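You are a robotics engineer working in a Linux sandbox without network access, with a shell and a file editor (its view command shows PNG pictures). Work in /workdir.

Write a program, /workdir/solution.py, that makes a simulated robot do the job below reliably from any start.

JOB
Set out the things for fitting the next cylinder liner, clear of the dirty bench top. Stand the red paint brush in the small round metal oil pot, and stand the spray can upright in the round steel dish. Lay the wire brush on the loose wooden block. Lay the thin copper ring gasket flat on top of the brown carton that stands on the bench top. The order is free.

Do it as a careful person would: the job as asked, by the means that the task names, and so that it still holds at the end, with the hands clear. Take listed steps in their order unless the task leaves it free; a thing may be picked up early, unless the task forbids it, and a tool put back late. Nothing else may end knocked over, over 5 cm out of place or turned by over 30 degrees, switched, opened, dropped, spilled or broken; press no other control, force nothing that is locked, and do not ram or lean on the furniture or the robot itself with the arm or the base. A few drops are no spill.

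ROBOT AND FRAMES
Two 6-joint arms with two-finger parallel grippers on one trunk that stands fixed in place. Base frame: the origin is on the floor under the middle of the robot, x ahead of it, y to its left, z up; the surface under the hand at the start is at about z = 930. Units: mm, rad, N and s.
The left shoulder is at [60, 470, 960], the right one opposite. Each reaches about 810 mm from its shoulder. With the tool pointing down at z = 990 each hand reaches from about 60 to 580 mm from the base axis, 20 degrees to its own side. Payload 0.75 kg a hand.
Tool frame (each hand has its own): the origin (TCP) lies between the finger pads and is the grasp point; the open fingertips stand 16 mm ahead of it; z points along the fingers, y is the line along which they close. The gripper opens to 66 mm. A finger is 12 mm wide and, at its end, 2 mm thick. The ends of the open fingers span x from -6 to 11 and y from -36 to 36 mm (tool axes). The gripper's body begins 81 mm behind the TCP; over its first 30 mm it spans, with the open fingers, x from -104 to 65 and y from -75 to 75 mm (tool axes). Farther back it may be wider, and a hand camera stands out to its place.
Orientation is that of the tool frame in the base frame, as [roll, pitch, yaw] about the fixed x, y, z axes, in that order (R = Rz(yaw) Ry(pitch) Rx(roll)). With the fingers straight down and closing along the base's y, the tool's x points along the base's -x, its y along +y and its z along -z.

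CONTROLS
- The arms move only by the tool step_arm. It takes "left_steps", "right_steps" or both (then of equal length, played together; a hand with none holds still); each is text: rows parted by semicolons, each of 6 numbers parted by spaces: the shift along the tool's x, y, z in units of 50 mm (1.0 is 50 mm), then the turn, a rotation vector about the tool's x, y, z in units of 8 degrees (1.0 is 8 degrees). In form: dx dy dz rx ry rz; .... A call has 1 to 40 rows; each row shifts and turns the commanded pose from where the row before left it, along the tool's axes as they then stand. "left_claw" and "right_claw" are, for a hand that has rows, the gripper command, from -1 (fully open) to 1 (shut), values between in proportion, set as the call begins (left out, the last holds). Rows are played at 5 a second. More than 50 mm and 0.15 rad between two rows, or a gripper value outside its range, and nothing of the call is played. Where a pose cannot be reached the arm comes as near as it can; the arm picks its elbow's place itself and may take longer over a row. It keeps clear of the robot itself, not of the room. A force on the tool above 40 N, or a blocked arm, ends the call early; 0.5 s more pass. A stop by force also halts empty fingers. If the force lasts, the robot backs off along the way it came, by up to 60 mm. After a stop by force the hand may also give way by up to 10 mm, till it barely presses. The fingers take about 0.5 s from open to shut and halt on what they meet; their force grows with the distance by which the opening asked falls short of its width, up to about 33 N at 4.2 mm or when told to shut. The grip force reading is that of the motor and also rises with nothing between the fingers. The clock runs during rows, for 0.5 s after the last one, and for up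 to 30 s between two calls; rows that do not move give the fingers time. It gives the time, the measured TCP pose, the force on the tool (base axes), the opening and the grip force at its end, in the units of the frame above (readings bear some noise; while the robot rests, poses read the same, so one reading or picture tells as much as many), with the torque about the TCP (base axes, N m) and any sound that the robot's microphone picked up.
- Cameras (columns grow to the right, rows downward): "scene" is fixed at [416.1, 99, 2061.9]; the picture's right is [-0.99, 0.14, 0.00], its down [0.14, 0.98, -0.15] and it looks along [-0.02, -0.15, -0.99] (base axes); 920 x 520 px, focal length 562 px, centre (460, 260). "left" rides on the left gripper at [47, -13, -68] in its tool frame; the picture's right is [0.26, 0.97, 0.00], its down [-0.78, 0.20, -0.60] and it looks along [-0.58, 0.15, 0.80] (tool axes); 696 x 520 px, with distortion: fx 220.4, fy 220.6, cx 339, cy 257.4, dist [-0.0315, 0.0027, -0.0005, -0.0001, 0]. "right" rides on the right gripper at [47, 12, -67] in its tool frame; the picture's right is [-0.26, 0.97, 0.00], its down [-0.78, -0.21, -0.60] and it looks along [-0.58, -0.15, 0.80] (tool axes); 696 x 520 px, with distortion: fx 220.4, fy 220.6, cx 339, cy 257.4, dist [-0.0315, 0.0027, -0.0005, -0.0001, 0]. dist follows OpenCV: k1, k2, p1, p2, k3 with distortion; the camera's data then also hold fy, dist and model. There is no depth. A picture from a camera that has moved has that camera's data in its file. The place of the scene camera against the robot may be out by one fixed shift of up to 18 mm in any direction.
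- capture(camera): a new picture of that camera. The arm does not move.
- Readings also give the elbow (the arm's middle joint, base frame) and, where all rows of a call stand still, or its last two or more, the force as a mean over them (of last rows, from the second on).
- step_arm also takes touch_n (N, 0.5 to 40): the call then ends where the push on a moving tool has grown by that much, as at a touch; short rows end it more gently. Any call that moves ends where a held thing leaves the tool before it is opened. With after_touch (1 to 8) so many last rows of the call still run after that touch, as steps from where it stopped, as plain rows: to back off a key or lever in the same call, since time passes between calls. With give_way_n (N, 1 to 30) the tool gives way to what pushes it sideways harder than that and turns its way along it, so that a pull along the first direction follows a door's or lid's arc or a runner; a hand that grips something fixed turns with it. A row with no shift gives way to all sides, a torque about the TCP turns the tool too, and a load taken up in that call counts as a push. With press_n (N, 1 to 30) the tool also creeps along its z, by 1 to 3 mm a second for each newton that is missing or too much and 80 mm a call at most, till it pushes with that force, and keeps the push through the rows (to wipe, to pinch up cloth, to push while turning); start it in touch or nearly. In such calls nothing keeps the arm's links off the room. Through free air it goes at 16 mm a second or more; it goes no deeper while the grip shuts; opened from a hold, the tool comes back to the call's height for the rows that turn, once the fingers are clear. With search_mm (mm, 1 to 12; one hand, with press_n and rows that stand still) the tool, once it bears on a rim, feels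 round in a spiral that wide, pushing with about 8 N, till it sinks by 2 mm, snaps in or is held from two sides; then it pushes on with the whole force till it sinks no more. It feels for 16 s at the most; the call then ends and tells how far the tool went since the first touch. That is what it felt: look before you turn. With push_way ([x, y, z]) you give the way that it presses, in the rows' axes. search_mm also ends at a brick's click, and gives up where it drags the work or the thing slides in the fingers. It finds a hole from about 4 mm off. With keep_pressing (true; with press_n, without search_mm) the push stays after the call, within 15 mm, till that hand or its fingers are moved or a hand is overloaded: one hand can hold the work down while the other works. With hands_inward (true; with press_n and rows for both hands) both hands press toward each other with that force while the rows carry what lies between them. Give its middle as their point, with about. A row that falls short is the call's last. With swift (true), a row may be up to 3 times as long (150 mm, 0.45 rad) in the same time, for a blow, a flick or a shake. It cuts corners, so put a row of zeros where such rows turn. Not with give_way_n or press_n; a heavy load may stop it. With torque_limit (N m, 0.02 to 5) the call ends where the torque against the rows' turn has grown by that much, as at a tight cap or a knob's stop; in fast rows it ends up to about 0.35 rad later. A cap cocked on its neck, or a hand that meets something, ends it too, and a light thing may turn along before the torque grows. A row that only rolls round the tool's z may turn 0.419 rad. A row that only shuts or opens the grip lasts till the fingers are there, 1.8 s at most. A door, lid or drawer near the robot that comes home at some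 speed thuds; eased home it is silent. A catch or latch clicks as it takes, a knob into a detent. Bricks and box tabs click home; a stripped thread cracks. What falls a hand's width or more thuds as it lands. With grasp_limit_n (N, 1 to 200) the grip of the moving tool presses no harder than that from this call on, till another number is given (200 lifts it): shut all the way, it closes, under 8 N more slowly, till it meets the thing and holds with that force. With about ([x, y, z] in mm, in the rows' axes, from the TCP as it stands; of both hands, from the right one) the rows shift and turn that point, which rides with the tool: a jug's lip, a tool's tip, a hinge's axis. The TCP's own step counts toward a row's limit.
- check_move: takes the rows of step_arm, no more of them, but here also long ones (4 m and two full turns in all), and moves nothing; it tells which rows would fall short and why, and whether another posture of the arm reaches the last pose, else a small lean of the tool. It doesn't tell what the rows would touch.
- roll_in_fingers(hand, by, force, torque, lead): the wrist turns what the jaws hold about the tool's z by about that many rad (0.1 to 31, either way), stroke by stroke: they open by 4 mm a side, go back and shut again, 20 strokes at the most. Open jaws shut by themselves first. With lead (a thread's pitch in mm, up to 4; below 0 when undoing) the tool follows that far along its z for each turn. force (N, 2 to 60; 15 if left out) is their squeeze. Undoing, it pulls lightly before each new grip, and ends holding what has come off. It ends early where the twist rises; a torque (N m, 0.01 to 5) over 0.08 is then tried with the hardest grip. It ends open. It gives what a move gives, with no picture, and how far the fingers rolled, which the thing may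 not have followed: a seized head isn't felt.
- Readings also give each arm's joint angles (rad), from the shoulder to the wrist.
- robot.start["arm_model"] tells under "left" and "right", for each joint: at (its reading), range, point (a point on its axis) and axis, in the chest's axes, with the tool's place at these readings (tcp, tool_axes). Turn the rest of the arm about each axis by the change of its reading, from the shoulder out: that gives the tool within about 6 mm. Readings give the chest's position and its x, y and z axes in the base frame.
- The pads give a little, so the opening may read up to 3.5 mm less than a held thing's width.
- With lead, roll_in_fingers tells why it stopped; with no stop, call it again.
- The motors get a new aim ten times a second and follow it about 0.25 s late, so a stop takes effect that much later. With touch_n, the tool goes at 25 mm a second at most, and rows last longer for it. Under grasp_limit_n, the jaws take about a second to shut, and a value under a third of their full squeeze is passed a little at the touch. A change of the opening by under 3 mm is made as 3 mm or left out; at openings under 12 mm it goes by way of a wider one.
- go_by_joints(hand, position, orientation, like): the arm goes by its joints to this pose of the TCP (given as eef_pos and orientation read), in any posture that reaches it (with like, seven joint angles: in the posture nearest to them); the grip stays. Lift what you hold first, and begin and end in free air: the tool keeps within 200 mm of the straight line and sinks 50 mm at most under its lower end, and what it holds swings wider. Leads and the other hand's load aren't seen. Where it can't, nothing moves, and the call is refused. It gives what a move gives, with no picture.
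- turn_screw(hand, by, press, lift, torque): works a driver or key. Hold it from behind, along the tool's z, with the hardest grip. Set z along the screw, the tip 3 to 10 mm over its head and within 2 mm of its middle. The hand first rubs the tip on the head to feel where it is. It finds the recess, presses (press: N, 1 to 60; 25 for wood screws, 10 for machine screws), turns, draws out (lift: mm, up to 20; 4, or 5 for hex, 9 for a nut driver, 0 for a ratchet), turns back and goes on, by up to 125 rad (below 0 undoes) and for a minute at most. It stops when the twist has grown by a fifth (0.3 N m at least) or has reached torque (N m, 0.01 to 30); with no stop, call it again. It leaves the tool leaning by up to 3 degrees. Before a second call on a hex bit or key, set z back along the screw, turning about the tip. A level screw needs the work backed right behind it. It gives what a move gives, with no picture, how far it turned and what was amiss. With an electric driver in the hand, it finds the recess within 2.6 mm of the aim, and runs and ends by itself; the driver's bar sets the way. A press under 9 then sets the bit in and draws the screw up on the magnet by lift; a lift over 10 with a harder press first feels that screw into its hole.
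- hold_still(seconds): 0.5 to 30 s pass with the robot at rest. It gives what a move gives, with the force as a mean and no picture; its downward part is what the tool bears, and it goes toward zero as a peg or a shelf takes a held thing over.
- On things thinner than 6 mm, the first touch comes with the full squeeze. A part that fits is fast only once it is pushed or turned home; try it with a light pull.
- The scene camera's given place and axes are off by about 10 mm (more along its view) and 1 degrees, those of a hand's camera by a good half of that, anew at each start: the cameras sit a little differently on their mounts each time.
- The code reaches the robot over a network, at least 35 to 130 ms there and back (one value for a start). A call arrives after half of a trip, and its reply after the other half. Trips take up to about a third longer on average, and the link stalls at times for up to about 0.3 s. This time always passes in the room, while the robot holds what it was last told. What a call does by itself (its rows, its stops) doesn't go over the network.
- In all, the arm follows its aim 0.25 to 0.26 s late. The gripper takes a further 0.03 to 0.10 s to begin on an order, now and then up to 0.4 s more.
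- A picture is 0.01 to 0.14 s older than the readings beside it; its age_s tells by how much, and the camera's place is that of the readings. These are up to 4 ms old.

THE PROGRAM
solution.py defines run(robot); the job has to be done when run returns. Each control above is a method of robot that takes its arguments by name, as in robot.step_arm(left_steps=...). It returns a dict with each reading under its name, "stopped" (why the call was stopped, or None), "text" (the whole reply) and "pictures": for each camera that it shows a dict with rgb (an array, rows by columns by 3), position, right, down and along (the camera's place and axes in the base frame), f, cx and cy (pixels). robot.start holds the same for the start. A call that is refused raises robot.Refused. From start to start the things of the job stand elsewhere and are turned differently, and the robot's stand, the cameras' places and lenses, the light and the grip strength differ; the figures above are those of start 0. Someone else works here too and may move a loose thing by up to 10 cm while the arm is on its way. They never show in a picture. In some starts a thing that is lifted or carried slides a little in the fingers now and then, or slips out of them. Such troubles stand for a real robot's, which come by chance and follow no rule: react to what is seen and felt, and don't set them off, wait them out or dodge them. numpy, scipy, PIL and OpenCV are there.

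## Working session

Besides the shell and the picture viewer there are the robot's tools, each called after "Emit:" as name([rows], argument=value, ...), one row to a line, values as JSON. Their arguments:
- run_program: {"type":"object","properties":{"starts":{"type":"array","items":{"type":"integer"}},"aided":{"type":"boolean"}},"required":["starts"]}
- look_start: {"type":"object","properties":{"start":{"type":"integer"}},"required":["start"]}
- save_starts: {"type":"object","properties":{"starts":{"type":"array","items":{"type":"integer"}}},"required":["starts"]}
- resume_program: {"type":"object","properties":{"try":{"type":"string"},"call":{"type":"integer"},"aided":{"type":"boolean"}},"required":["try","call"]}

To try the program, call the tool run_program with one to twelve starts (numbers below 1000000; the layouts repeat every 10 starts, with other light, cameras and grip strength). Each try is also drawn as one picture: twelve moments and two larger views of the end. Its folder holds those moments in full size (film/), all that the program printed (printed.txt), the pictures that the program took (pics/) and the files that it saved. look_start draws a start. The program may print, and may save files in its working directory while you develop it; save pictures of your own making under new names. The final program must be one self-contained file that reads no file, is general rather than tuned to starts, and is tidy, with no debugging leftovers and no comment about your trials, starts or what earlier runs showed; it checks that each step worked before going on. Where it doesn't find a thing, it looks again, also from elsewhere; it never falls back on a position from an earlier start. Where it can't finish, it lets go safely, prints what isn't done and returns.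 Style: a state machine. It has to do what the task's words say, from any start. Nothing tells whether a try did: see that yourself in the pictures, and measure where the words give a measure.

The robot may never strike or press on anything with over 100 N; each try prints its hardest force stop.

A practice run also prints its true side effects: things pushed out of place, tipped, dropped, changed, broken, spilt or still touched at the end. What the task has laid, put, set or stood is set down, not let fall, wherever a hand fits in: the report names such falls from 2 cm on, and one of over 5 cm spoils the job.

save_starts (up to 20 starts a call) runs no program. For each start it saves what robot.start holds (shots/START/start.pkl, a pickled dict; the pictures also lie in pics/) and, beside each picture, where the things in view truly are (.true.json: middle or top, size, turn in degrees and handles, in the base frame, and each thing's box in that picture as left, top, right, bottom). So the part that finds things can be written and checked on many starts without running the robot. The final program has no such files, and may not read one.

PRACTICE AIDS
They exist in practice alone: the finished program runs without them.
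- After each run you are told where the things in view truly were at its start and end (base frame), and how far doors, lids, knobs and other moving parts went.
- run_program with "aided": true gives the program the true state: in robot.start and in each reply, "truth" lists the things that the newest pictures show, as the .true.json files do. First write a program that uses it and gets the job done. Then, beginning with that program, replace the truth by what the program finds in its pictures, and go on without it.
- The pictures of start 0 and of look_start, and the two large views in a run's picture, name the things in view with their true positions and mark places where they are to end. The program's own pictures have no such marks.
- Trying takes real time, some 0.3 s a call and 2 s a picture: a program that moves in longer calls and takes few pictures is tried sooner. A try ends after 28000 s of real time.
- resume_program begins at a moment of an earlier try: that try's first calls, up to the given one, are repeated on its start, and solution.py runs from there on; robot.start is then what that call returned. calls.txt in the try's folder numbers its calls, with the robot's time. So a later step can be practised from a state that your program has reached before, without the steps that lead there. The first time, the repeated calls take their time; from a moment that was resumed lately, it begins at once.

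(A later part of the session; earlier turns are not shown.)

View /workdir/dev/h.png

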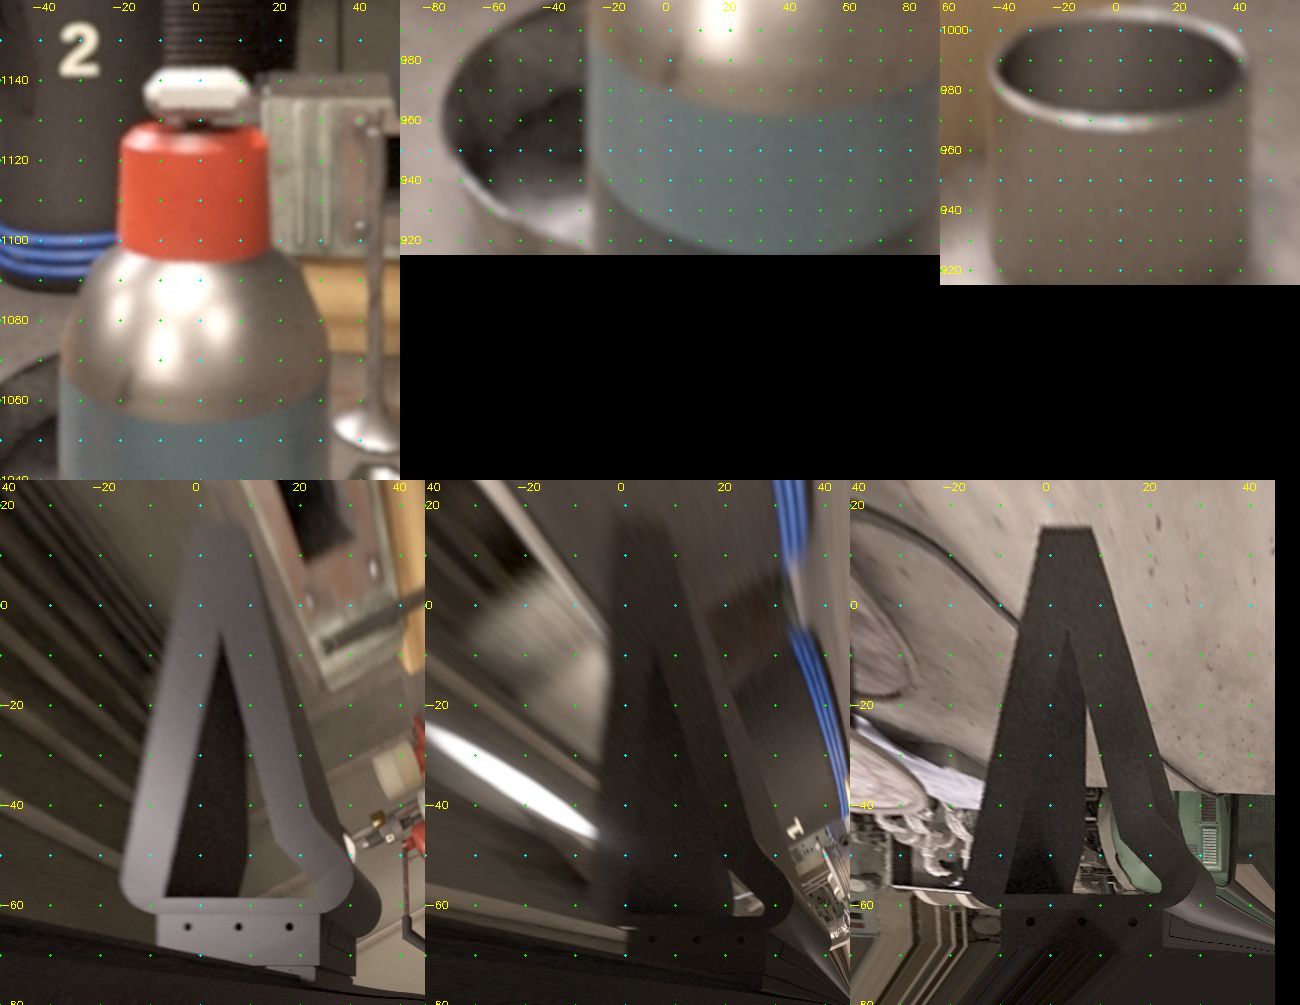

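```bash
cd /workdir; ls -la . src dev; cat src/10_geometry.py src/20_arm.py
```

```text
.:
total 64
drwxr-xr-x  8 agent agent  4096 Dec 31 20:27 .
drwxr-xr-x 22 root  root   4096 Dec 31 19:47 ..
drwxr-xr-x  2 agent agent  4096 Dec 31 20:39 dev
drwxr-xr-x  2 agent agent  4096 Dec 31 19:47 pics
drwxr-xr-x  8 agent agent  4096 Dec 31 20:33 runs
drwxr-xr-x 22 agent agent  4096 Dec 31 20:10 shots
-rw-r--r--  1 agent agent 29573 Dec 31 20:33 solution.py
drwxr-xr-x  2 agent agent  4096 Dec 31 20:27 src
drwxr-xr-x  3 agent agent  4096 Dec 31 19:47 start0

dev:
total 15572
drwxr-xr-x 2 agent agent    4096 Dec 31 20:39 .
drwxr-xr-x 8 agent agent    4096 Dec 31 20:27 ..
-rw-r--r-- 1 agent agent    1298 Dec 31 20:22 an1.py
-rw-r--r-- 1 agent agent    3029 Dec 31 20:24 an2.py
-rw-r--r-- 1 agent agent  367784 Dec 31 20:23 cal18.pkl
-rw-r--r-- 1 agent agent  369948 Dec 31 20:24 cal28.pkl
-rw-r--r-- 1 agent agent  377272 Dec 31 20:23 cal8.pkl
-rw-r--r-- 1 agent agent    1388 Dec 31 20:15 cam0.py
-rw-r--r-- 1 agent agent    1243 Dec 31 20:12 e1.py
-rw-r--r-- 1 agent agent    1505 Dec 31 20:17 e2.py
-rw-r--r-- 1 agent agent    1424 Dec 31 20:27 e3.py
-rw-r--r-- 1 agent agent    2677 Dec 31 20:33 e4.py
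-rw-r--r-- 1 agent agent    2434 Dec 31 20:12 explib.py
-rw-r--r-- 1 agent agent    1511 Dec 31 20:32 fr.py
-rw-r--r-- 1 agent agent 1321248 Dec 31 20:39 h.png
-rw-r--r-- 1 agent agent 1788405 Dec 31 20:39 h1.png
-rw-r--r-- 1 agent agent    1443 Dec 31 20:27 harness.py
-rw-r--r-- 1 agent agent    1154 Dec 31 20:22 kin0.py
-rw-r--r-- 1 agent agent     796 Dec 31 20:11 list.py
-rw-r--r-- 1 agent agent 4667346 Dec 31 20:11 m0.png
-rw-r--r-- 1 agent agent 4670949 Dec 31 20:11 m1.png
-rwxr-xr-x 1 agent agent     242 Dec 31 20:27 mk.sh
-rw-r--r-- 1 agent agent     825 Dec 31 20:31 mont.py
-rw-r--r-- 1 agent agent    2270 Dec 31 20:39 off.py
-rw-r--r-- 1 agent agent    3494 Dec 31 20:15 reg0.py
-rw-r--r-- 1 agent agent    2354 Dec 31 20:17 reg1.py
-rw-r--r-- 1 agent agent    2524 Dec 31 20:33 xcommon.py
-rw-r--r-- 1 agent agent 2283009 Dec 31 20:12 z.png

src:
total 40
drwxr-xr-x 2 agent agent 4096 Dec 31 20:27 .
drwxr-xr-x 8 agent agent 4096 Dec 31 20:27 ..
-rw-r--r-- 1 agent agent 5784 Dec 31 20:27 10_geometry.py
-rw-r--r-- 1 agent agent 8367 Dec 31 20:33 20_arm.py
-rw-r--r-- 1 agent agent 8762 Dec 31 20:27 30_calibration.py
import copy
import enum
import itertools
from dataclasses import dataclass, field, replace

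import cv2
import numpy as np
from scipy.optimize import least_squares
from scipy.spatial.transform import Rotation

BENCH = 930.0
UP = np.array([0.0, 0.0, 1.0])


# --------------------------------------------------------------------------
# Geometry: poses are 4 x 4 matrices, lengths mm, angles rad
# --------------------------------------------------------------------------

def shift(x=0.0, y=0.0, z=0.0):
    pose = np.eye(4)
    pose[:3, 3] = x, y, z
    return pose


def turn_y(angle):
    c, s = np.cos(angle), np.sin(angle)
    return np.array([[c, 0, s, 0], [0, 1, 0, 0], [-s, 0, c, 0], [0, 0, 0, 1]])


def turn_z(angle):
    c, s = np.cos(angle), np.sin(angle)
    return np.array([[c, -s, 0, 0], [s, c, 0, 0], [0, 0, 1, 0], [0, 0, 0, 1]])


def from_vector(vector):
    """The pose of a shift and a rotation vector (six numbers)."""
    pose = shift(*vector[:3])
    pose[:3, :3] = cv2.Rodrigues(np.asarray(vector[3:], float))[0]
    return pose


def to_vector(pose):
    return np.r_[pose[:3, 3], Rotation.from_matrix(pose[:3, :3]).as_rotvec()]


def inverse(pose):
    result = np.eye(4)
    result[:3, :3] = pose[:3, :3].T
    result[:3, 3] = -pose[:3, :3].T @ pose[:3, 3]
    return result


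def apply(pose, points):
    return np.asarray(points, float) @ pose[:3, :3].T + pose[:3, 3]


def between(start, end, part):
    """The pose that lies this part of the way along the straight line."""
    step = to_vector(inverse(start) @ end)
    return start @ from_vector(step * part)


def tool_pose(position, heading, tilt=0.0, roll=0.0):
    """Fingers down, leant by tilt toward the heading, then rolled about themselves."""
    return shift(*position) @ turn_z(heading) @ turn_y(np.pi - tilt) @ turn_z(roll)


def on_plane(points, height):
    points = np.asarray(points, float)
    return np.concatenate([points, np.full(points.shape[:-1] + (1,), height)], -1)


def wrap(angle, period=2 * np.pi):
    return (angle + period / 2) % period - period / 2


class View:
    """A picture and the camera that took it."""

    def __init__(self, picture):
        self.rgb = np.asarray(picture["rgb"], np.uint8)
        left, _, right = np.linalg.svd(np.c_[picture["right"], picture["down"], picture["along"]])
        self.pose = shift(*picture["position"])
        self.pose[:3, :3] = left @ right
        self.focal = np.array([picture["f"], picture.get("fy", picture["f"])], float)
        self.centre = np.array([picture["cx"], picture["cy"]], float)
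        self.distortion = np.array(picture.get("dist", np.zeros(5)), float)

    @property
    def position(self):
        return self.pose[:3, 3]

    def at(self, pose):
        view = copy.copy(self)
        view.pose = pose
        return view

    def project(self, points):
        """Pixels of points; those behind the camera or far aside land outside the picture."""
        local = (np.asarray(points, float) - self.position) @ self.pose[:3, :3]
        depth = np.maximum(local[..., 2], 1e-3)
        x, y = local[..., 0] / depth, local[..., 1] / depth
        k1, k2, p1, p2, k3 = self.distortion
        square = np.minimum(x * x + y * y, 8.0)
        radial = 1 + square * (k1 + square * (k2 + square * k3))
        u = x * radial + 2 * p1 * np.clip(x * y, -8, 8) + p2 * (square + 2 * np.minimum(x * x, 8))
        v = y * radial + 2 * p2 * np.clip(x * y, -8, 8) + p1 * (square + 2 * np.minimum(y * y, 8))
        return np.clip(np.stack([u, v], -1), -20, 20) * self.focal + self.centre

    def holds(self, pixels, margin=2):
        rows, columns = self.rgb.shape[:2]
        return ((pixels[..., 0] >= margin) & (pixels[..., 0] <= columns - 1 - margin)
                & (pixels[..., 1] >= margin) & (pixels[..., 1] <= rows - 1 - margin))

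    def rays(self, pixels):
        flat = (np.asarray(pixels, float) - self.centre) / self.focal
        if self.distortion.any():
            flat = cv2.undistortPointsIter(flat.reshape(-1, 1, 2), np.eye(3), self.distortion,
                                           None, None, (3, 30, 1e-8)).reshape(flat.shape)
        return on_plane(flat, 1.0) @ self.pose[:3, :3].T

    def hit(self, pixels, height):
        """Where the rays of these pixels meet a level plane."""
        rays = self.rays(pixels)
        return self.position + rays * ((height - self.position[2]) / rays[..., 2:])


class Grid:
    """A level raster over a part of the bench; rows run along y, columns along x."""

    def __init__(self, low, high, cell):
        self.low, self.cell = np.array(low, float), cell
        self.points = np.stack(np.meshgrid(np.arange(low[0], high[0], cell),
                                           np.arange(low[1], high[1], cell)), -1)

    def place(self, column, row):
        return self.low + self.cell * np.stack([column, row], -1)

    def pixels(self, view, height):
        return view.project(on_plane(self.points, height)).astype(np.float32)


def sample(image, pixels, interpolation=cv2.INTER_LINEAR):
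    """The image's values at a two-dimensional array of pixels."""
    pixels = pixels.astype(np.float32)
    return cv2.remap(image, pixels[..., 0], pixels[..., 1], interpolation,
                     borderMode=cv2.BORDER_REPLICATE)


def eased(steps):
    """Parts of a way, up to 1, that start and end slowly."""
    count = int(np.ceil(steps))
    if count < 3:
        return np.arange(1, max(count, 1) + 1) / max(count, 1)
    speeds = np.r_[0.3, 0.7, np.ones(count - 1), 0.7, 0.3]
    return np.cumsum(speeds) / speeds.sum()


def vertex(before, peak, after):
    """Where a parabola through three values peaks, from the middle one."""
    return float(np.clip((before - after) / (2 * (before - 2 * peak + after) - 1e-9), -1, 1))


# --------------------------------------------------------------------------
# The arms
# --------------------------------------------------------------------------

class Setback(Exception):
    """A step did not work out; the state machine decides what comes next."""


class Arm:
    """One arm's kinematics and moves. Joints and poses are the true ones, not the read ones."""

    JOINTS = [0, 1, 3, 4, 5, 6]
    MARGIN = np.array([0.15, 0.10, 0.42, 0.15, 0.07, 0.15])
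    OPEN = 66.0

    def __init__(self, robot, side):
        self.robot, self.side = robot, side
        model = robot.start["arm_model"][side]
        points = np.array(model["point"])
        self.outward = np.sign(points[1, 1])
        mirror = np.sign(model["axis"][0][2])
        self.signs = np.array([mirror, 1, 1, mirror, 1, mirror])
        self.shoulder = points[1] + np.round(robot.start["chest position"])
        upper = points[3] - points[1]
        self.upper = np.linalg.norm(upper)
        self.fore = np.linalg.norm(points[5] - points[3])
        self.hand = np.linalg.norm(model["tcp"] - points[5])
        ahead = turn_z(mirror * model["at"][0])[:3, 0]
        self.crank = np.arctan2(upper @ ahead, upper[2]) - model["at"][1]
        limits = np.array(model["range"])[self.JOINTS]
        self.lowest, self.highest = limits[:, 0] + self.MARGIN, limits[:, 1] - self.MARGIN
        self.offsets = np.zeros(6)
        self.reading = robot.start
        self.aim = self.read_pose()
        self.lens = inverse(self.aim) @ View(robot.start["pictures"][side]).pose
        self.mount = np.zeros(6)
        self.goal = self.joints
        self.trend, self.trim = np.zeros(6), np.zeros(6)

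    def links(self, joints):
        """The frames of the elbow, the wrist and the tool."""
        upper = shift(*self.shoulder) @ turn_z(joints[0]) @ turn_y(joints[1] + self.crank)
        elbow = upper @ shift(z=self.upper) @ turn_y(joints[2] - self.crank)
        wrist = elbow @ shift(z=self.fore) @ turn_z(joints[3]) @ turn_y(joints[4])
        return elbow, wrist, wrist @ turn_z(joints[5]) @ shift(z=self.hand)

    def forward(self, joints):
        return self.links(joints)[2]

    def solve(self, pose, near=np.array([0, 0, 0, 0, 1.5, 0])):
        """The elbow-up joints of a pose that are nearest to the given ones, limits aside."""
        wrist = pose[:3, 3] - self.hand * pose[:3, 2] - self.shoulder
        cosine = (wrist @ wrist - self.upper ** 2 - self.fore ** 2) / (2 * self.upper * self.fore)
        bend = np.arccos(np.clip(cosine, -1, 1))
        lean = (np.arctan2(np.hypot(wrist[0], wrist[1]), wrist[2])
                - np.arctan2(self.fore * np.sin(bend), self.upper + self.fore * np.cos(bend)))
        swing = np.arctan2(wrist[1], wrist[0])
        rest = (turn_z(swing) @ turn_y(lean + bend)).T @ pose
        options = [np.array([swing, lean - self.crank, bend + self.crank,
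                             np.arctan2(s * rest[1, 2], s * rest[0, 2]),
                             s * np.arccos(np.clip(rest[2, 2], -1, 1)),
                             np.arctan2(s * rest[2, 1], -s * rest[2, 0])]) for s in (1, -1)]
        return min(options, key=lambda joints: np.abs(joints - near)[3:5].sum())

    def slack(self, joints):
        """How far the joints are from their limits and from the wrist's dead point."""
        read = joints - self.offsets
        return min((read - self.lowest).min(), (self.highest - read).min(), abs(read[4]) - 0.15)

    def read(self, name):
        return self.reading[f"{self.side}_{name}"]

    def read_pose(self):
        pose = shift(*self.read("eef_pos"))
        pose[:3, :3] = Rotation.from_euler("xyz", self.read("orientation")).as_matrix()
        return pose

    def read_joints(self):
        coarse = np.array(self.read("joint angles"))[self.JOINTS] * self.signs
        fine = self.solve(self.read_pose(), coarse)
        return fine if np.abs(fine - coarse).max() < 0.01 else coarse

    @property
    def joints(self):
        return self.read_joints() + self.offsets

    @property
    def pose(self):
        return self.forward(self.joints)

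    @property
    def opening(self):
        return self.read("grip_width")

    def camera_pose(self, read_joints, offsets, mount):
        return self.forward(read_joints + offsets) @ from_vector(mount) @ self.lens

    def trouble(self):
        """Why the last call ended early, if it did."""
        short = [key for key in self.reading if key.startswith(f"{self.side} hand out of reach")]
        return self.reading.get("stopped") or (short[0] if short else None)

    def lead(self, joints):
        """How far the motors must be sent beyond these joints against friction and weight."""
        reach = np.linalg.norm((self.links(joints)[1][:3, 3] - self.shoulder)[:2]) / 400
        sag = np.array([0, -0.7 * reach, -0.18, 0, 0, 0])
        friction = np.array([0.18, 0.5 + 0.4 * reach, 0.52, 0.28, 0.33, 0.35])
        return np.radians(sag + friction * self.trend) + self.trim

    def play(self, path, opening=None, **options):
        """Play one row for each set of joints; returns why it ended early, or None."""
        if opening is not None:
            options[f"{self.side}_claw"] = float(1 - 2 * np.clip(opening / self.OPEN, 0, 1))
        aims = []
        for joints in path:
            self.trend = np.clip(self.trend + (joints - self.goal) / 0.002, -1, 1)
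            self.goal = joints
            start = aims[-1] if aims else self.aim
            end = self.forward(joints + self.lead(joints) - self.offsets)
            step = to_vector(inverse(start) @ end)
            parts = int(max(np.linalg.norm(step[:3]) / 45, np.linalg.norm(step[3:]) / 0.14)) + 1
            aims += [between(start, end, (part + 1) / parts) for part in range(parts)]
        for first in range(0, len(aims), 40):
            batch = aims[first:first + 40]
            steps = [to_vector(inverse(a) @ b) for a, b in zip([self.aim] + batch, batch)]
            rows = [np.r_[step[:3] / 50, np.degrees(step[3:]) / 8] for step in steps]
            options[f"{self.side}_steps"] = "; ".join(" ".join(f"{v:.5f}" for v in row) for row in rows)
            self.reading = self.robot.step_arm(**options)
            if self.trouble():
                self.aim, self.goal = self.read_pose(), self.joints
                self.trend, self.trim = np.zeros(6), np.zeros(6)
                return self.trouble()
            self.aim = batch[-1]
        return None

    def miss(self):
        """How far the tool is from its goal, a degree counting as a millimetre and a half."""
        error = to_vector(inverse(self.pose) @ self.forward(self.goal))
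        return max(np.linalg.norm(error[:3]), 1.5 * np.degrees(np.linalg.norm(error[3:])))

    def settle(self, tolerance=1.5, tries=6):
        """Nudge the joints that friction has left short of the goal."""
        for _ in range(tries):
            if self.miss() < tolerance:
                break
            error = self.goal - self.joints
            off = np.abs(error) > np.radians([0.07, 0.08, 0.08, 0.15, 0.15, 0.25])
            onward = error * self.trend > 0
            self.trim = np.clip(self.trim + error * off * onward, -0.02, 0.02)
            self.trend = np.where(off & ~onward, np.sign(error), self.trend)
            if self.play([self.goal]):
                break

    def swing_path(self, start, end, pace):
        """Joints along the straight line in joint space, about pace mm apart."""
        poses = [self.forward(start + (end - start) * part) for part in np.linspace(0, 1, 9)]
        steps = np.array([to_vector(inverse(a) @ b) for a, b in zip(poses, poses[1:])])
        length = 8 * max(np.linalg.norm(steps[:, :3], axis=1).max(),
                         250 * np.linalg.norm(steps[:, 3:], axis=1).max(), 30 * np.abs(end - start).max())
        return [start + (end - start) * part for part in eased(length / pace)]

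    def line_path(self, start, pose, pace):
        """Joints along the tool's straight line to a pose, about pace mm apart."""
        origin = self.forward(start)
        step = to_vector(inverse(origin) @ pose)
        length = max(np.linalg.norm(step[:3]), 250 * np.linalg.norm(step[3:]))
        path = [start]
        for part in eased(length / pace):
            path.append(self.solve(between(origin, pose, part), path[-1]))
        return path[1:]
```

```bash
cd /workdir; cat src/30_calibration.py dev/harness.py dev/xcommon.py dev/mk.sh
```

```text
# --------------------------------------------------------------------------
# Calibration: the specks of the bench top tie the hand cameras to the scene camera
# --------------------------------------------------------------------------

class Calibration:
    """Estimates the scene camera's pose and each arm's joint offsets and camera mount."""

    SCENE_SPREAD = np.array([12, 12, 15, 0.02, 0.02, 0.02])
    ARM_SPREAD = np.array([0.02, 0.015, 0.015, 0.03, 0.03, 0.04, 6, 6, 6, 0.008, 0.008, 0.008])
    WIDE, NARROW = np.array([25, 25, 15, 0.06, 0.06, 0.06]), np.array([5, 5, 5, 0.015, 0.015, 0.015])

    def __init__(self, arms):
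        self.arms = arms
        self.spread = np.r_[self.SCENE_SPREAD, np.tile(self.ARM_SPREAD, len(arms))]
        self.values = np.zeros(len(self.spread))
        self.sightings = []
        self.grid = Grid((120, -800), (960, 800), 1.5)
        self.given = self.chart_view = self.chart = None

    def scene_pose(self, values=None):
        values = self.values if values is None else values
        return self.given @ from_vector(values[:6])

    def draw_chart(self, view):
        """Take a scene picture as the chart of the bench's specks."""
        if self.given is None:
            self.given = view.pose
        self.chart_view = view.at(self.scene_pose())
        self.chart = self.specks(self.chart_view, 0.6)[0]

    def specks(self, view, blur):
        """The bench's fine dark marks as seen from above, and where they can be made out."""
        pixels = self.grid.pixels(view, BENCH)
        grey = np.log(view.rgb.astype(np.float32).mean(2) + 8)
        down, across = np.gradient(pixels, axis=0), np.gradient(pixels, axis=1)
        area = np.abs(down[..., 0] * across[..., 1] - down[..., 1] * across[..., 0])
        detail = area / (np.sqrt((down ** 2).sum(-1) + (across ** 2).sum(-1)) + 1e-6)
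        near = np.clip((np.sqrt(area) - 1.5) / 2, 0, 1)
        flat = ((1 - near) * sample(grey, pixels, cv2.INTER_CUBIC)
                + near * sample(cv2.GaussianBlur(grey, (0, 0), 1.5), pixels))
        flat = cv2.GaussianBlur(flat, (0, 0), blur)
        ground = cv2.medianBlur(np.clip((flat - 2) * 70, 0, 255).astype(np.uint8), 9) / np.float32(70) + 2
        slope = np.hypot(cv2.Sobel(ground, -1, 1, 0), cv2.Sobel(ground, -1, 0, 1)) / 8
        unfit = (slope > 0.05) | (ground < np.log(34)) | ~view.holds(pixels, 3) | (detail < 0.2)
        fit = cv2.dilate(unfit.astype(np.uint8), np.ones((7, 7), np.uint8)) == 0
        marks = np.clip(flat - cv2.GaussianBlur(ground, (0, 0), 0.7), -0.15, 0.05)
        return (marks * fit).astype(np.float32), fit

    def match(self, view, half, reach, stride):
        """For patches of a hand picture: their place on the bench, that on the chart, and a score."""
        marks, fit = self.specks(view, 1.0)
        size, border = 2 * half + 1, reach + half
        chart = cv2.copyMakeBorder(self.chart, border, border, border, border, cv2.BORDER_CONSTANT)
        energy = cv2.boxFilter(chart * chart, -1, (size, size), normalize=False) + 5e-5 * size * size
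        cover = cv2.boxFilter(fit.astype(np.float32), -1, (size, size))
        span = np.arange(-half, half + 1)
        found = []
        for row, column in itertools.product(range(half, marks.shape[0] - half, stride),
                                             range(half, marks.shape[1] - half, stride)):
            if cover[row, column] < 0.6:
                continue
            patch = marks[row - half:row + half + 1, column - half:column + half + 1]
            patch = patch - patch.mean()
            weight = patch * patch + 1e-12
            window = np.s_[row:row + 2 * border + 1, column:column + 2 * border + 1]
            score = cv2.matchTemplate(chart[window], patch, cv2.TM_CCORR)
            score /= np.sqrt(energy[window][half:-half, half:-half] * weight.sum())
            _, best, _, (x, y) = cv2.minMaxLoc(score)
            if best > 0.33 and 0 < x < 2 * reach and 0 < y < 2 * reach:
                here = self.grid.place(column + weight.sum(0) @ span / weight.sum(),
                                       row + weight.sum(1) @ span / weight.sum())
                move = np.array([x + vertex(*score[y, x - 1:x + 2]), y + vertex(*score[y - 1:y + 2, x])])
                found.append(np.r_[here, here + (move - reach) * self.grid.cell, best])
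        return np.array(found).reshape(-1, 5)

    @staticmethod
    def agreeing(view, found, spread, tolerance):
        """The matches that one small move of the camera explains."""
        rays = on_plane(found[:, :2], BENCH) - view.position
        moves = np.concatenate([np.tile(np.eye(3), (len(rays), 1, 1)),
                                np.stack([np.cross(axis, rays) for axis in np.eye(3)], -1)], -1)
        moves = (moves[:, :2] - rays[:, :2, None] / rays[:, 2:, None] * moves[:, 2:]) * spread
        slant = np.linalg.norm(rays, axis=1) / -rays[:, 2]
        allowed = tolerance * np.maximum(1, slant / 1.6) ** 1.5
        moves, gaps = moves / allowed[:, None, None], (found[:, 2:4] - found[:, :2]) / allowed[:, None]
        odds = found[:, 4] ** 4
        picks = np.random.default_rng(0).choice(len(found), (1500, 3), p=odds / odds.sum())
        a, b = 3 * moves[picks].reshape(-1, 6, 6), 3 * gaps[picks].reshape(-1, 6, 1)
        trials = np.linalg.solve(a.transpose(0, 2, 1) @ a + np.eye(6), a.transpose(0, 2, 1) @ b)[..., 0]
        misses = ((np.einsum("mij,nj->nmi", moves, trials) - gaps) ** 2).sum(-1)
        support = np.clip(1 - misses, 0, 1) @ found[:, 4] - 0.1 * (trials ** 2).sum(1)
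        return found[misses[support.argmax()] < 1]

    def register(self, view, rough):
        """Pixels of a hand picture and the scene pixels of the same specks, or None."""
        spread = self.WIDE if rough else self.NARROW
        passes = [(20, 60 if rough else 20, 12, 5.0), (16, 8, 10, 2.5), (12, 4, 10, 1.5)]
        start = view.pose
        for half, reach, stride, tolerance in passes:
            found = self.match(view, half, reach, stride)
            if len(found) >= 12:
                found = self.agreeing(view, found, spread, tolerance)
            if len(found) < 12:
                return None
            pixels, places = view.project(on_plane(found[:, :2], BENCH)), on_plane(found[:, 2:4], BENCH)
            noise = self.noise(view, places)

            def misfit(x):
                return np.r_[((view.at(start @ from_vector(x * spread)).project(places) - pixels) / noise).ravel(), x]

            guess = to_vector(inverse(start) @ view.pose) / spread
            view = view.at(start @ from_vector(least_squares(misfit, guess, loss="soft_l1").x * spread))
        if len(found) < 30 or np.median(found[:, 4]) < 0.5:
            return None
        chosen = np.linspace(0, len(found) - 1, 30).astype(int)
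        return pixels[chosen], self.chart_view.project(places[chosen]), noise[chosen]

    @staticmethod
    def noise(view, places):
        """The expected error of a match in pixels."""
        return np.hypot(0.7, 0.7 * view.focal[0] / np.linalg.norm(places - view.position, axis=1))[:, None]

    def count(self, arm):
        return sum(sighting[0] is arm for sighting in self.sightings)

    def add(self, arm, view):
        """Use a picture that the resting arm has just taken; tells whether it was of use."""
        pairs = self.register(view, self.count(arm) < 2)
        if pairs is None:
            return False
        self.sightings.append((arm, arm.read_joints(), view) + pairs)
        self.adjust()
        return True

    def adjust(self):
        def misfit(scaled):
            values = scaled * self.spread
            scene = self.chart_view.at(self.scene_pose(values))
            rows = [scaled]
            for arm, joints, view, pixels, scene_pixels, noise in self.sightings:
                own = values[6:].reshape(-1, 12)[self.arms.index(arm)]
                seen = view.at(arm.camera_pose(joints, own[:6], own[6:])).project(scene.hit(scene_pixels, BENCH))
                rows.append(((seen - pixels) / (2 * noise)).ravel())
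            return np.concatenate(rows)

        def softened(squares):
            """Pixel misses count less as they grow; the priors stay quadratic."""
            root = np.sqrt(1 + squares)
            loss = np.stack([2 * (root - 1), 1 / root, -0.5 / root ** 3])
            priors = len(self.spread)
            loss[:, :priors] = squares[:priors], np.ones(priors), np.zeros(priors)
            return loss

        self.values = least_squares(misfit, self.values / self.spread, loss=softened, ftol=1e-4).x * self.spread
        for arm, own in zip(self.arms, self.values[6:].reshape(-1, 12)):
            arm.offsets, arm.mount = own[:6], own[6:]
        self.draw_chart(self.chart_view)


# ---- development harness (not part of the final program)
import pickle as _pickle, sys as _sys, traceback as _tb, time as _time
np.set_printoptions(precision=2, suppress=True, linewidth=220)
class _Recorder:
    def __init__(s, robot):
        s._r = robot; s.Refused = robot.Refused; s.start = robot.start; s.log = [('start', {}, s._slim(robot.start))]; s.known = {}
        s._note(robot.start)
    def _slim(s, r):
        e = {k: v for k, v in r.items() if k not in ('pictures', 'text')}
        e['pictures'] = {c: dict(p) for c, p in r.get('pictures', {}).items()}
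        return e
    def _note(s, r):
        for t in r.get('truth', []) or []: s.known[t['name']] = t
    def __getattr__(s, name):
        def call(**k):
            try: r = getattr(s._r, name)(**k)
            except s.Refused as e:
                s.log.append((name, k, {'refused': str(e)})); raise
            s.log.append((name, k, s._slim(r))); s._note(r); return r
        return call
_OUT = []
def say(*a):
    _OUT.append(' '.join(str(x) for x in a))
def _wrap(main):
    def run(robot):
        rec = _Recorder(robot); t0 = _time.process_time()
        try: main(rec)
        except Exception:
            say(_tb.format_exc()); print(_tb.format_exc()[-1200:])
        finally:
            say('cpu', _time.process_time() - t0)
            _pickle.dump(rec.log, open('log.pkl', 'wb')); open('notes.txt', 'w').write('\n'.join(_OUT) + '\n')
    return run


def d2r(*a): return np.radians(a[0]) if len(a)==1 else np.radians(a)
class X:
    def __init__(s, robot):
        s.robot=robot; s.L=Arm(robot,'left'); s.R=Arm(robot,'right'); s.cal=Calibration([s.L,s.R])
    def rep(s,a,tag,target=None):
        P=a.pose; e='' if target is None else 'err %s %s'%((P[:3,3]-target[:3,3]).round(1),np.degrees(to_vector(P@inverse(target))[3:]).round(1))
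        say(len(s.robot.log)-1,tag,a.side[0],'t',a.reading['time_s'],P[:3,3].round(1),e,'F',a.read('wrist_force'),'w',a.opening,a.read('grasp_force'),a.trouble() or '')
    def swing(s,a,T,pace=35,tag='swing',**k):
        q=a.solve(T) if T.shape==(4,4) else T
        if a.slack(q)<0: say('LIMIT',tag,np.degrees(q))
        a.trim=a.trim*0; a.play(a.swing_path(a.goal,q,pace),**k); s.rep(a,tag,a.forward(q))
    def line(s,a,T,pace=20,tag='line',**k):
        p=a.line_path(a.goal,T,pace)
        if min(a.slack(q) for q in p)<0: say('LIMIT',tag,np.degrees(p[-1]))
        a.play(p,**k); s.rep(a,tag,T)
    def settle(s,a,tol=1.5):
        n=len(s.robot.log); a.settle(tol); s.rep(a,'settle%d'%(len(s.robot.log)-n),a.forward(a.goal))
    def grip(s,a,w,rows=1,**k):
        a.play([a.goal]*rows,opening=w,**k); s.rep(a,'grip')
    def look(s,a):
        v=View(s.robot.capture(camera=a.side)['pictures'][a.side]); return v.at(a.camera_pose(a.read_joints(),a.offsets,a.mount))
    def scene(s):
        v=View(s.robot.capture(camera='scene')['pictures']['scene']); return v.at(s.cal.scene_pose()) if s.cal.given is not None else v
    def truth(s,n): return s.robot.known[n]
    def park(s,a):
        s.line(a,shift(z=1200-a.pose[2,3])@a.forward(a.goal),30)
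        h=a.outward*1.15
        s.swing(a,tool_pose(np.r_[a.shoulder[:2]+240*np.array([np.cos(h),np.sin(h)]),1235],h,0.25),tag='park')
    def calibrate(s,a,poses):
        for p,dh,tilt,roll in poses:
            h=np.arctan2(p[1]-a.shoulder[1],p[0]-a.shoulder[0])
            s.swing(a,tool_pose(p,h+d2r(dh),d2r(tilt),d2r(roll)),tag='cal')
            a.play([a.goal])
            t=_time.process_time(); ok=s.cal.add(a,s.look(a)); say('  cal',ok,np.degrees(a.offsets),a.mount[:3],np.degrees(a.mount[3:]),s.cal.values[:3],round(_time.process_time()-t,1))
    LEFT=[((400,470,1180),0,0,0),((420,400,1090),0,0,80),((430,330,1080),0,0,-80),((480,330,1080),35,45,0),((460,250,1090),-35,45,0),((380,200,1080),0,0,0)]
    RIGHT=[((380,-150,1215),0,0,0),((400,-100,1090),0,0,80),((400,-100,1080),0,0,-80),((480,-130,1080),35,45,0),((480,-130,1090),-35,45,0),((380,-60,1080),0,0,0)]
#!/bin/bash
# usage: mk.sh experiment.py  -> builds solution.py from src + harness + experiment
cd /workdir; cat src/*.py dev/harness.py dev/xcommon.py dev/$1 > solution.py; echo "run=_wrap(main)" >> solution.py; python3 -c "import solution"
```

```bash
cd /workdir; cat dev/e4.py dev/off.py dev/mont.py dev/list.py; cat shots/0/pics/*scene*.true.json | head -c 6000
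```

```text
def main(robot):
    x=X(robot); a=x.L
    x.park(x.L); x.park(x.R); x.cal.draw_chart(x.scene())
    x.calibrate(a,X.LEFT)
    x.scene(); g=x.truth('copper gasket'); c=np.array(g['centre'][:2]); edge=270
    p=c+[-91,0]
    T=tool_pose((*p,BENCH+16),-np.pi/2)
    x.swing(a,shift(z=90)@T,opening=30)
    x.line(a,shift(z=12)@T,10); x.settle(a); x.look(a)
    x.line(a,shift(z=-2)@T,3)
    x.grip(a,0,2)
    x.line(a,shift(z=4)@T,3)
    dx=edge-38-(c[0]-96)
    x.line(a,shift(x=dx,z=4)@T,6); x.settle(a); x.look(a)
    x.line(a,shift(x=dx,z=1)@T,6)
    x.grip(a,30,2)
    x.line(a,shift(x=dx,z=90)@T,12); x.look(a); x.scene(); g=x.truth('copper gasket'); say(g); c=np.array(g['centre'][:2])
    h=d2r(-20); u=np.array([np.cos(h),np.sin(h)])
    for roll in (90,-90):
        G=tool_pose((*(c-u*95),931),h,np.pi/2,d2r(roll)); say(roll,G[:3,1],np.degrees(a.solve(G)))
        if G[2,1]<0: K=G
    G=K; P=G@shift(z=-40)
    x.swing(a,shift(z=130)@P,opening=40)
    x.line(a,P,10); x.settle(a); x.look(a); x.scene()
    x.line(a,G,5); x.settle(a,1.0); x.look(a)
    x.grip(a,0,2); x.look(a);  x.scene(); say(x.truth('copper gasket'))
    x.line(a,shift(z=30)@G,5); x.look(a);  x.scene(); say(x.truth('copper gasket'))
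    x.line(a,shift(z=110)@G,10); x.look(a);  x.scene(); say(x.truth('copper gasket'))
    a.play([a.goal]*25); x.scene(); say(x.truth('copper gasket'))
    b=np.array(x.truth('liner seals box')['centre'][:2])
    Q=tool_pose((b[0]-95-22,b[1],1001+12),0,d2r(86),np.arctan2(-G[2,1]*1,0)*0+(d2r(90) if tool_pose((0,0,0),0,np.pi/2,d2r(90))[2,1]<0 else d2r(-90)))
    x.line(a,shift(z=30)@Q,12); x.settle(a); x.look(a); x.scene(); say(x.truth('copper gasket'))
    x.line(a,Q,4); x.scene(); say(x.truth('copper gasket'))
    x.grip(a,15,2); x.grip(a,40,2); x.look(a); x.scene(); say(x.truth('copper gasket'))
    x.line(a,Q@shift(z=-40),8); x.line(a,shift(z=130)@Q@shift(z=-40),15); x.scene(); say(x.truth('copper gasket'))
    x.swing(a,tool_pose((300,400,1200),0)); x.park(a)
    a=x.R
    x.swing(a,tool_pose((170,-330,1200),1.0))
    x.calibrate(a,X.RIGHT)
    x.scene(); c=np.array(x.truth('spray can')['centre'][:2])
    x.swing(a,tool_pose((330,-150,1200),0.8))
    x.swing(a,tool_pose((260,-430,1240),0.2,0.8))
    h=np.arctan2(c[1]+470,c[0]-60)
    G=tool_pose((*c,1120),h,d2r(60))
    for back in(110,60):
        x.line(a,G@shift(z=-back),12,opening=66); x.settle(a); x.look(a)
    x.line(a,tool_pose((*c,1120),h,d2r(30))@shift(z=-60),12); x.settle(a); x.look(a); x.scene()
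    say(x.truth('spray can'),x.truth('spray button'))
    _pickle.dump(dict(scene=x.cal.scene_pose(),arms={a.side:(a.offsets,a.mount,a.lens) for a in(x.L,x.R)}),open('cal.pkl','wb'))
import sys,pickle,glob,json,time
src=''.join(open(f).read() for f in sorted(glob.glob('/workdir/src/*.py'))); exec(src)
np.set_printoptions(precision=2,suppress=True,linewidth=200)
class Rb: pass
def load(d):
    """pictures of a run with calibrated poses: list of (call index, camera, view, tool poses, openings, truth)"""
    d=glob.glob('/workdir/runs/'+d+'*')[0]
    L=pickle.load(open(d+'/log.pkl','rb')); C=pickle.load(open(d+'/cal.pkl','rb'))
    r=Rb(); r.start=L[0][2]; arms={s:Arm(r,s) for s in('left','right')}; out=[]; known={}
    for s,a in arms.items(): a.offsets,a.mount,a.lens=C['arms'][s]
    for i,(n,k,rep) in enumerate(L):
        if 'left_eef_pos' in rep:
            for a in arms.values(): a.reading=rep
        for t in rep.get('truth',[]) or []: known[t['name']]=t
        for c,p in rep.get('pictures',{}).items():
            v=View(p); v=v.at(C['scene']) if c=='scene' else v.at(arms[c].camera_pose(arms[c].read_joints(),arms[c].offsets,arms[c].mount))
            out.append(dict(i=i,cam=c,view=v,tool={s:a.pose for s,a in arms.items()},q={s:a.joints for s,a in arms.items()},w={s:a.opening for s,a in arms.items()},truth=dict(known)))
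    return out,arms
def plane(view,o,u,v,ur,vr,k=4,grid=10):
    U,V=np.meshgrid(np.arange(ur[0],ur[1],1/k),np.arange(vr[1],vr[0],-1/k))
    im=sample(view.rgb,view.project(np.array(o)+U[...,None]*np.array(u)+V[...,None]*np.array(v)),cv2.INTER_CUBIC)
    im=(255*(im/255)**0.7).astype(np.uint8)
    for a in range(int(np.ceil(ur[0]/grid))*grid,ur[1],grid):
        for b in range(int(np.ceil(vr[0]/grid))*grid,vr[1],grid):
            cv2.circle(im,(int((a-ur[0])*k),int((vr[1]-b)*k)),1,(0,255,0) if a and b%50 else (0,255,255),-1)
        if a%(2*grid)==0: cv2.putText(im,str(a),(int((a-ur[0])*k)-8,10),0,0.35,(255,255,0),1)
    for b in range(int(np.ceil(vr[0]/grid))*grid,vr[1],grid):
        if b%(2*grid)==0: cv2.putText(im,str(b),(0,int((vr[1]-b)*k)+3),0,0.35,(255,255,0),1)
    return im
def show(rows,f='/workdir/dev/h.png'):
    def pad(i,h,w): return cv2.copyMakeBorder(i,0,h-i.shape[0],0,w-i.shape[1],0)
    R=[np.hstack([pad(i,max(j.shape[0] for j in r),i.shape[1]) for i in r]) for r in rows]
    cv2.imwrite(f,np.vstack([pad(r,r.shape[0],max(x.shape[1] for x in R)) for r in R])[:,:,::-1])
import sys,pickle,cv2,numpy as np,glob
# mont.py rundir cam first last [scale] [cols]: montage of pictures
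d,cams,a,b=sys.argv[1],sys.argv[2].split(','),int(sys.argv[3]),int(sys.argv[4])
sc=float(sys.argv[5]) if len(sys.argv)>5 else 1; cols=int(sys.argv[6]) if len(sys.argv)>6 else 2
ims=[]
for f in sorted(glob.glob(f'/workdir/runs/{d}*/pics/*.png')):
    n,c=f.split('/')[-1][:-4].split('_')[:2]
    if a<=int(n)<=b and c in cams:
        im=cv2.imread(f); im=cv2.resize(im,None,fx=sc,fy=sc,interpolation=cv2.INTER_AREA); cv2.putText(im,n,(5,20),0,0.7,(0,255,255),2); ims.append(im)
W=max(i.shape[1] for i in ims); ims=[cv2.copyMakeBorder(i,0,0,0,W-i.shape[1],0) for i in ims]
while len(ims)%cols: ims.append(ims[0]*0)
cv2.imwrite('/workdir/dev/h.png',np.vstack([np.hstack(ims[i:i+cols]) for i in range(0,len(ims),cols)]))
import json,sys,pickle
names=['paint brush','oil pot','spray can','steel parts dish','wire brush','wooden block','copper gasket','liner seals box']
for n in names:
    print(n)
    for s in range(20):
        t=json.load(open(f'shots/{s}/pics/000_scene.true.json'))['things']
        f=[x for x in t if x['name']==n]
        if not f: print('  ',s,'none');continue
        x=f[0]; print('  ',s,x['centre'],x['size'],x['yaw'],x['tilt'],x['foot_top_z'],x.get('handles',''))
for s in range(20):
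    d=pickle.load(open(f'shots/{s}/start.pkl','rb'))
    t=json.load(open(f'shots/{s}/pics/000_scene.true.json'))['things']
    p=d['pictures']['scene']
    print(s,d['left_eef_pos'],d['right_eef_pos'],d['chest position'],p['position'],p['along'],p['f'],[x['name'] for x in t if x['name'] not in names])
{"time_s": 0.0, "things": [{"name": "paint brush", "centre": [347.0, -174.0, 937.0], "size": [176.0, 41.0, 13.0], "yaw": 8.0, "tilt": 0, "foot_top_z": [930.0, 943.0], "handles": [[296.0, -181.0, 936.0]], "box": [429, 174, 516, 212]}, {"name": "oil pot", "centre": [565.0, -173.0, 960.0], "size": [88.0, 88.0, 60.0], "yaw": 83.0, "tilt": 0, "foot_top_z": [930.0, 990.0], "box": [340, 179, 389, 228]}, {"name": "spray can", "centre": [415.0, -399.0, 1029.0], "size": [65.0, 65.0, 199.0], "yaw": 47.0, "tilt": 0, "foot_top_z": [930.0, 1129.0], "box": [401, 45, 439, 107]}, {"name": "steel parts dish", "centre": [559.0, -346.0, 951.0], "size": [150.0, 146.0, 42.0], "yaw": -3.0, "tilt": 0, "foot_top_z": [930.0, 972.0], "box": [319, 85, 393, 156]}, {"name": "wire brush", "centre": [490.0, 290.0, 950.0], "size": [266.0, 30.0, 40.0], "yaw": 0.0, "tilt": 0, "foot_top_z": [930.0, 970.0], "handles": [[414.0, 290.0, 963.0]], "box": [367, 417, 508, 452]}, {"name": "wooden block", "centre": [545.0, 171.0, 950.0], "size": [235.0, 50.0, 40.0], "yaw": 161.0, "tilt": 0, "foot_top_z": [930.0, 970.0], "box": [337, 352, 462, 399]}, {"name": "copper gasket", "centre": [380.0, 0.0, 931.0], "size": [192.0, 192.0, 2.0], "yaw": -90.0, "tilt": 0, "foot_top_z": [930.0, 932.0], "box": [423, 230, 518, 324]}, {"name": "liner seals box", "centre": [590.0, 0.0, 965.0], "size": [190.0, 190.0, 70.0], "yaw": -90.0, "tilt": 0, "foot_top_z": [930.0, 1000.0], "box": [306, 234, 420, 348]}, {"name": "spray button", "centre":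 [416.0, -399.0, 1138.0], "handles": [[415.0, -399.0, 1143.0]], "moves": "slides", "axis": [0.0, 0.0, -1.0], "now": -0.0, "shut_open": [0.0, 4.0], "box": [399, 34, 428, 52]}, {"name": "spanner drawer", "centre": [422.0, -335.0, 800.0], "handles": [[251.0, -335.0, 810.0]], "moves": "slides", "axis": [-1.0, 0.0, 0.0], "now": 0.0, "shut_open": [0.0, 340.0]}, {"name": "head nut", "centre": [550.0, -470.0, 940.0], "size": [35.0, 30.0, 20.0], "yaw": -90.0, "tilt": 0, "foot_top_z": [930.0, 950.0], "box": [347, 59, 364, 79]}]}
```

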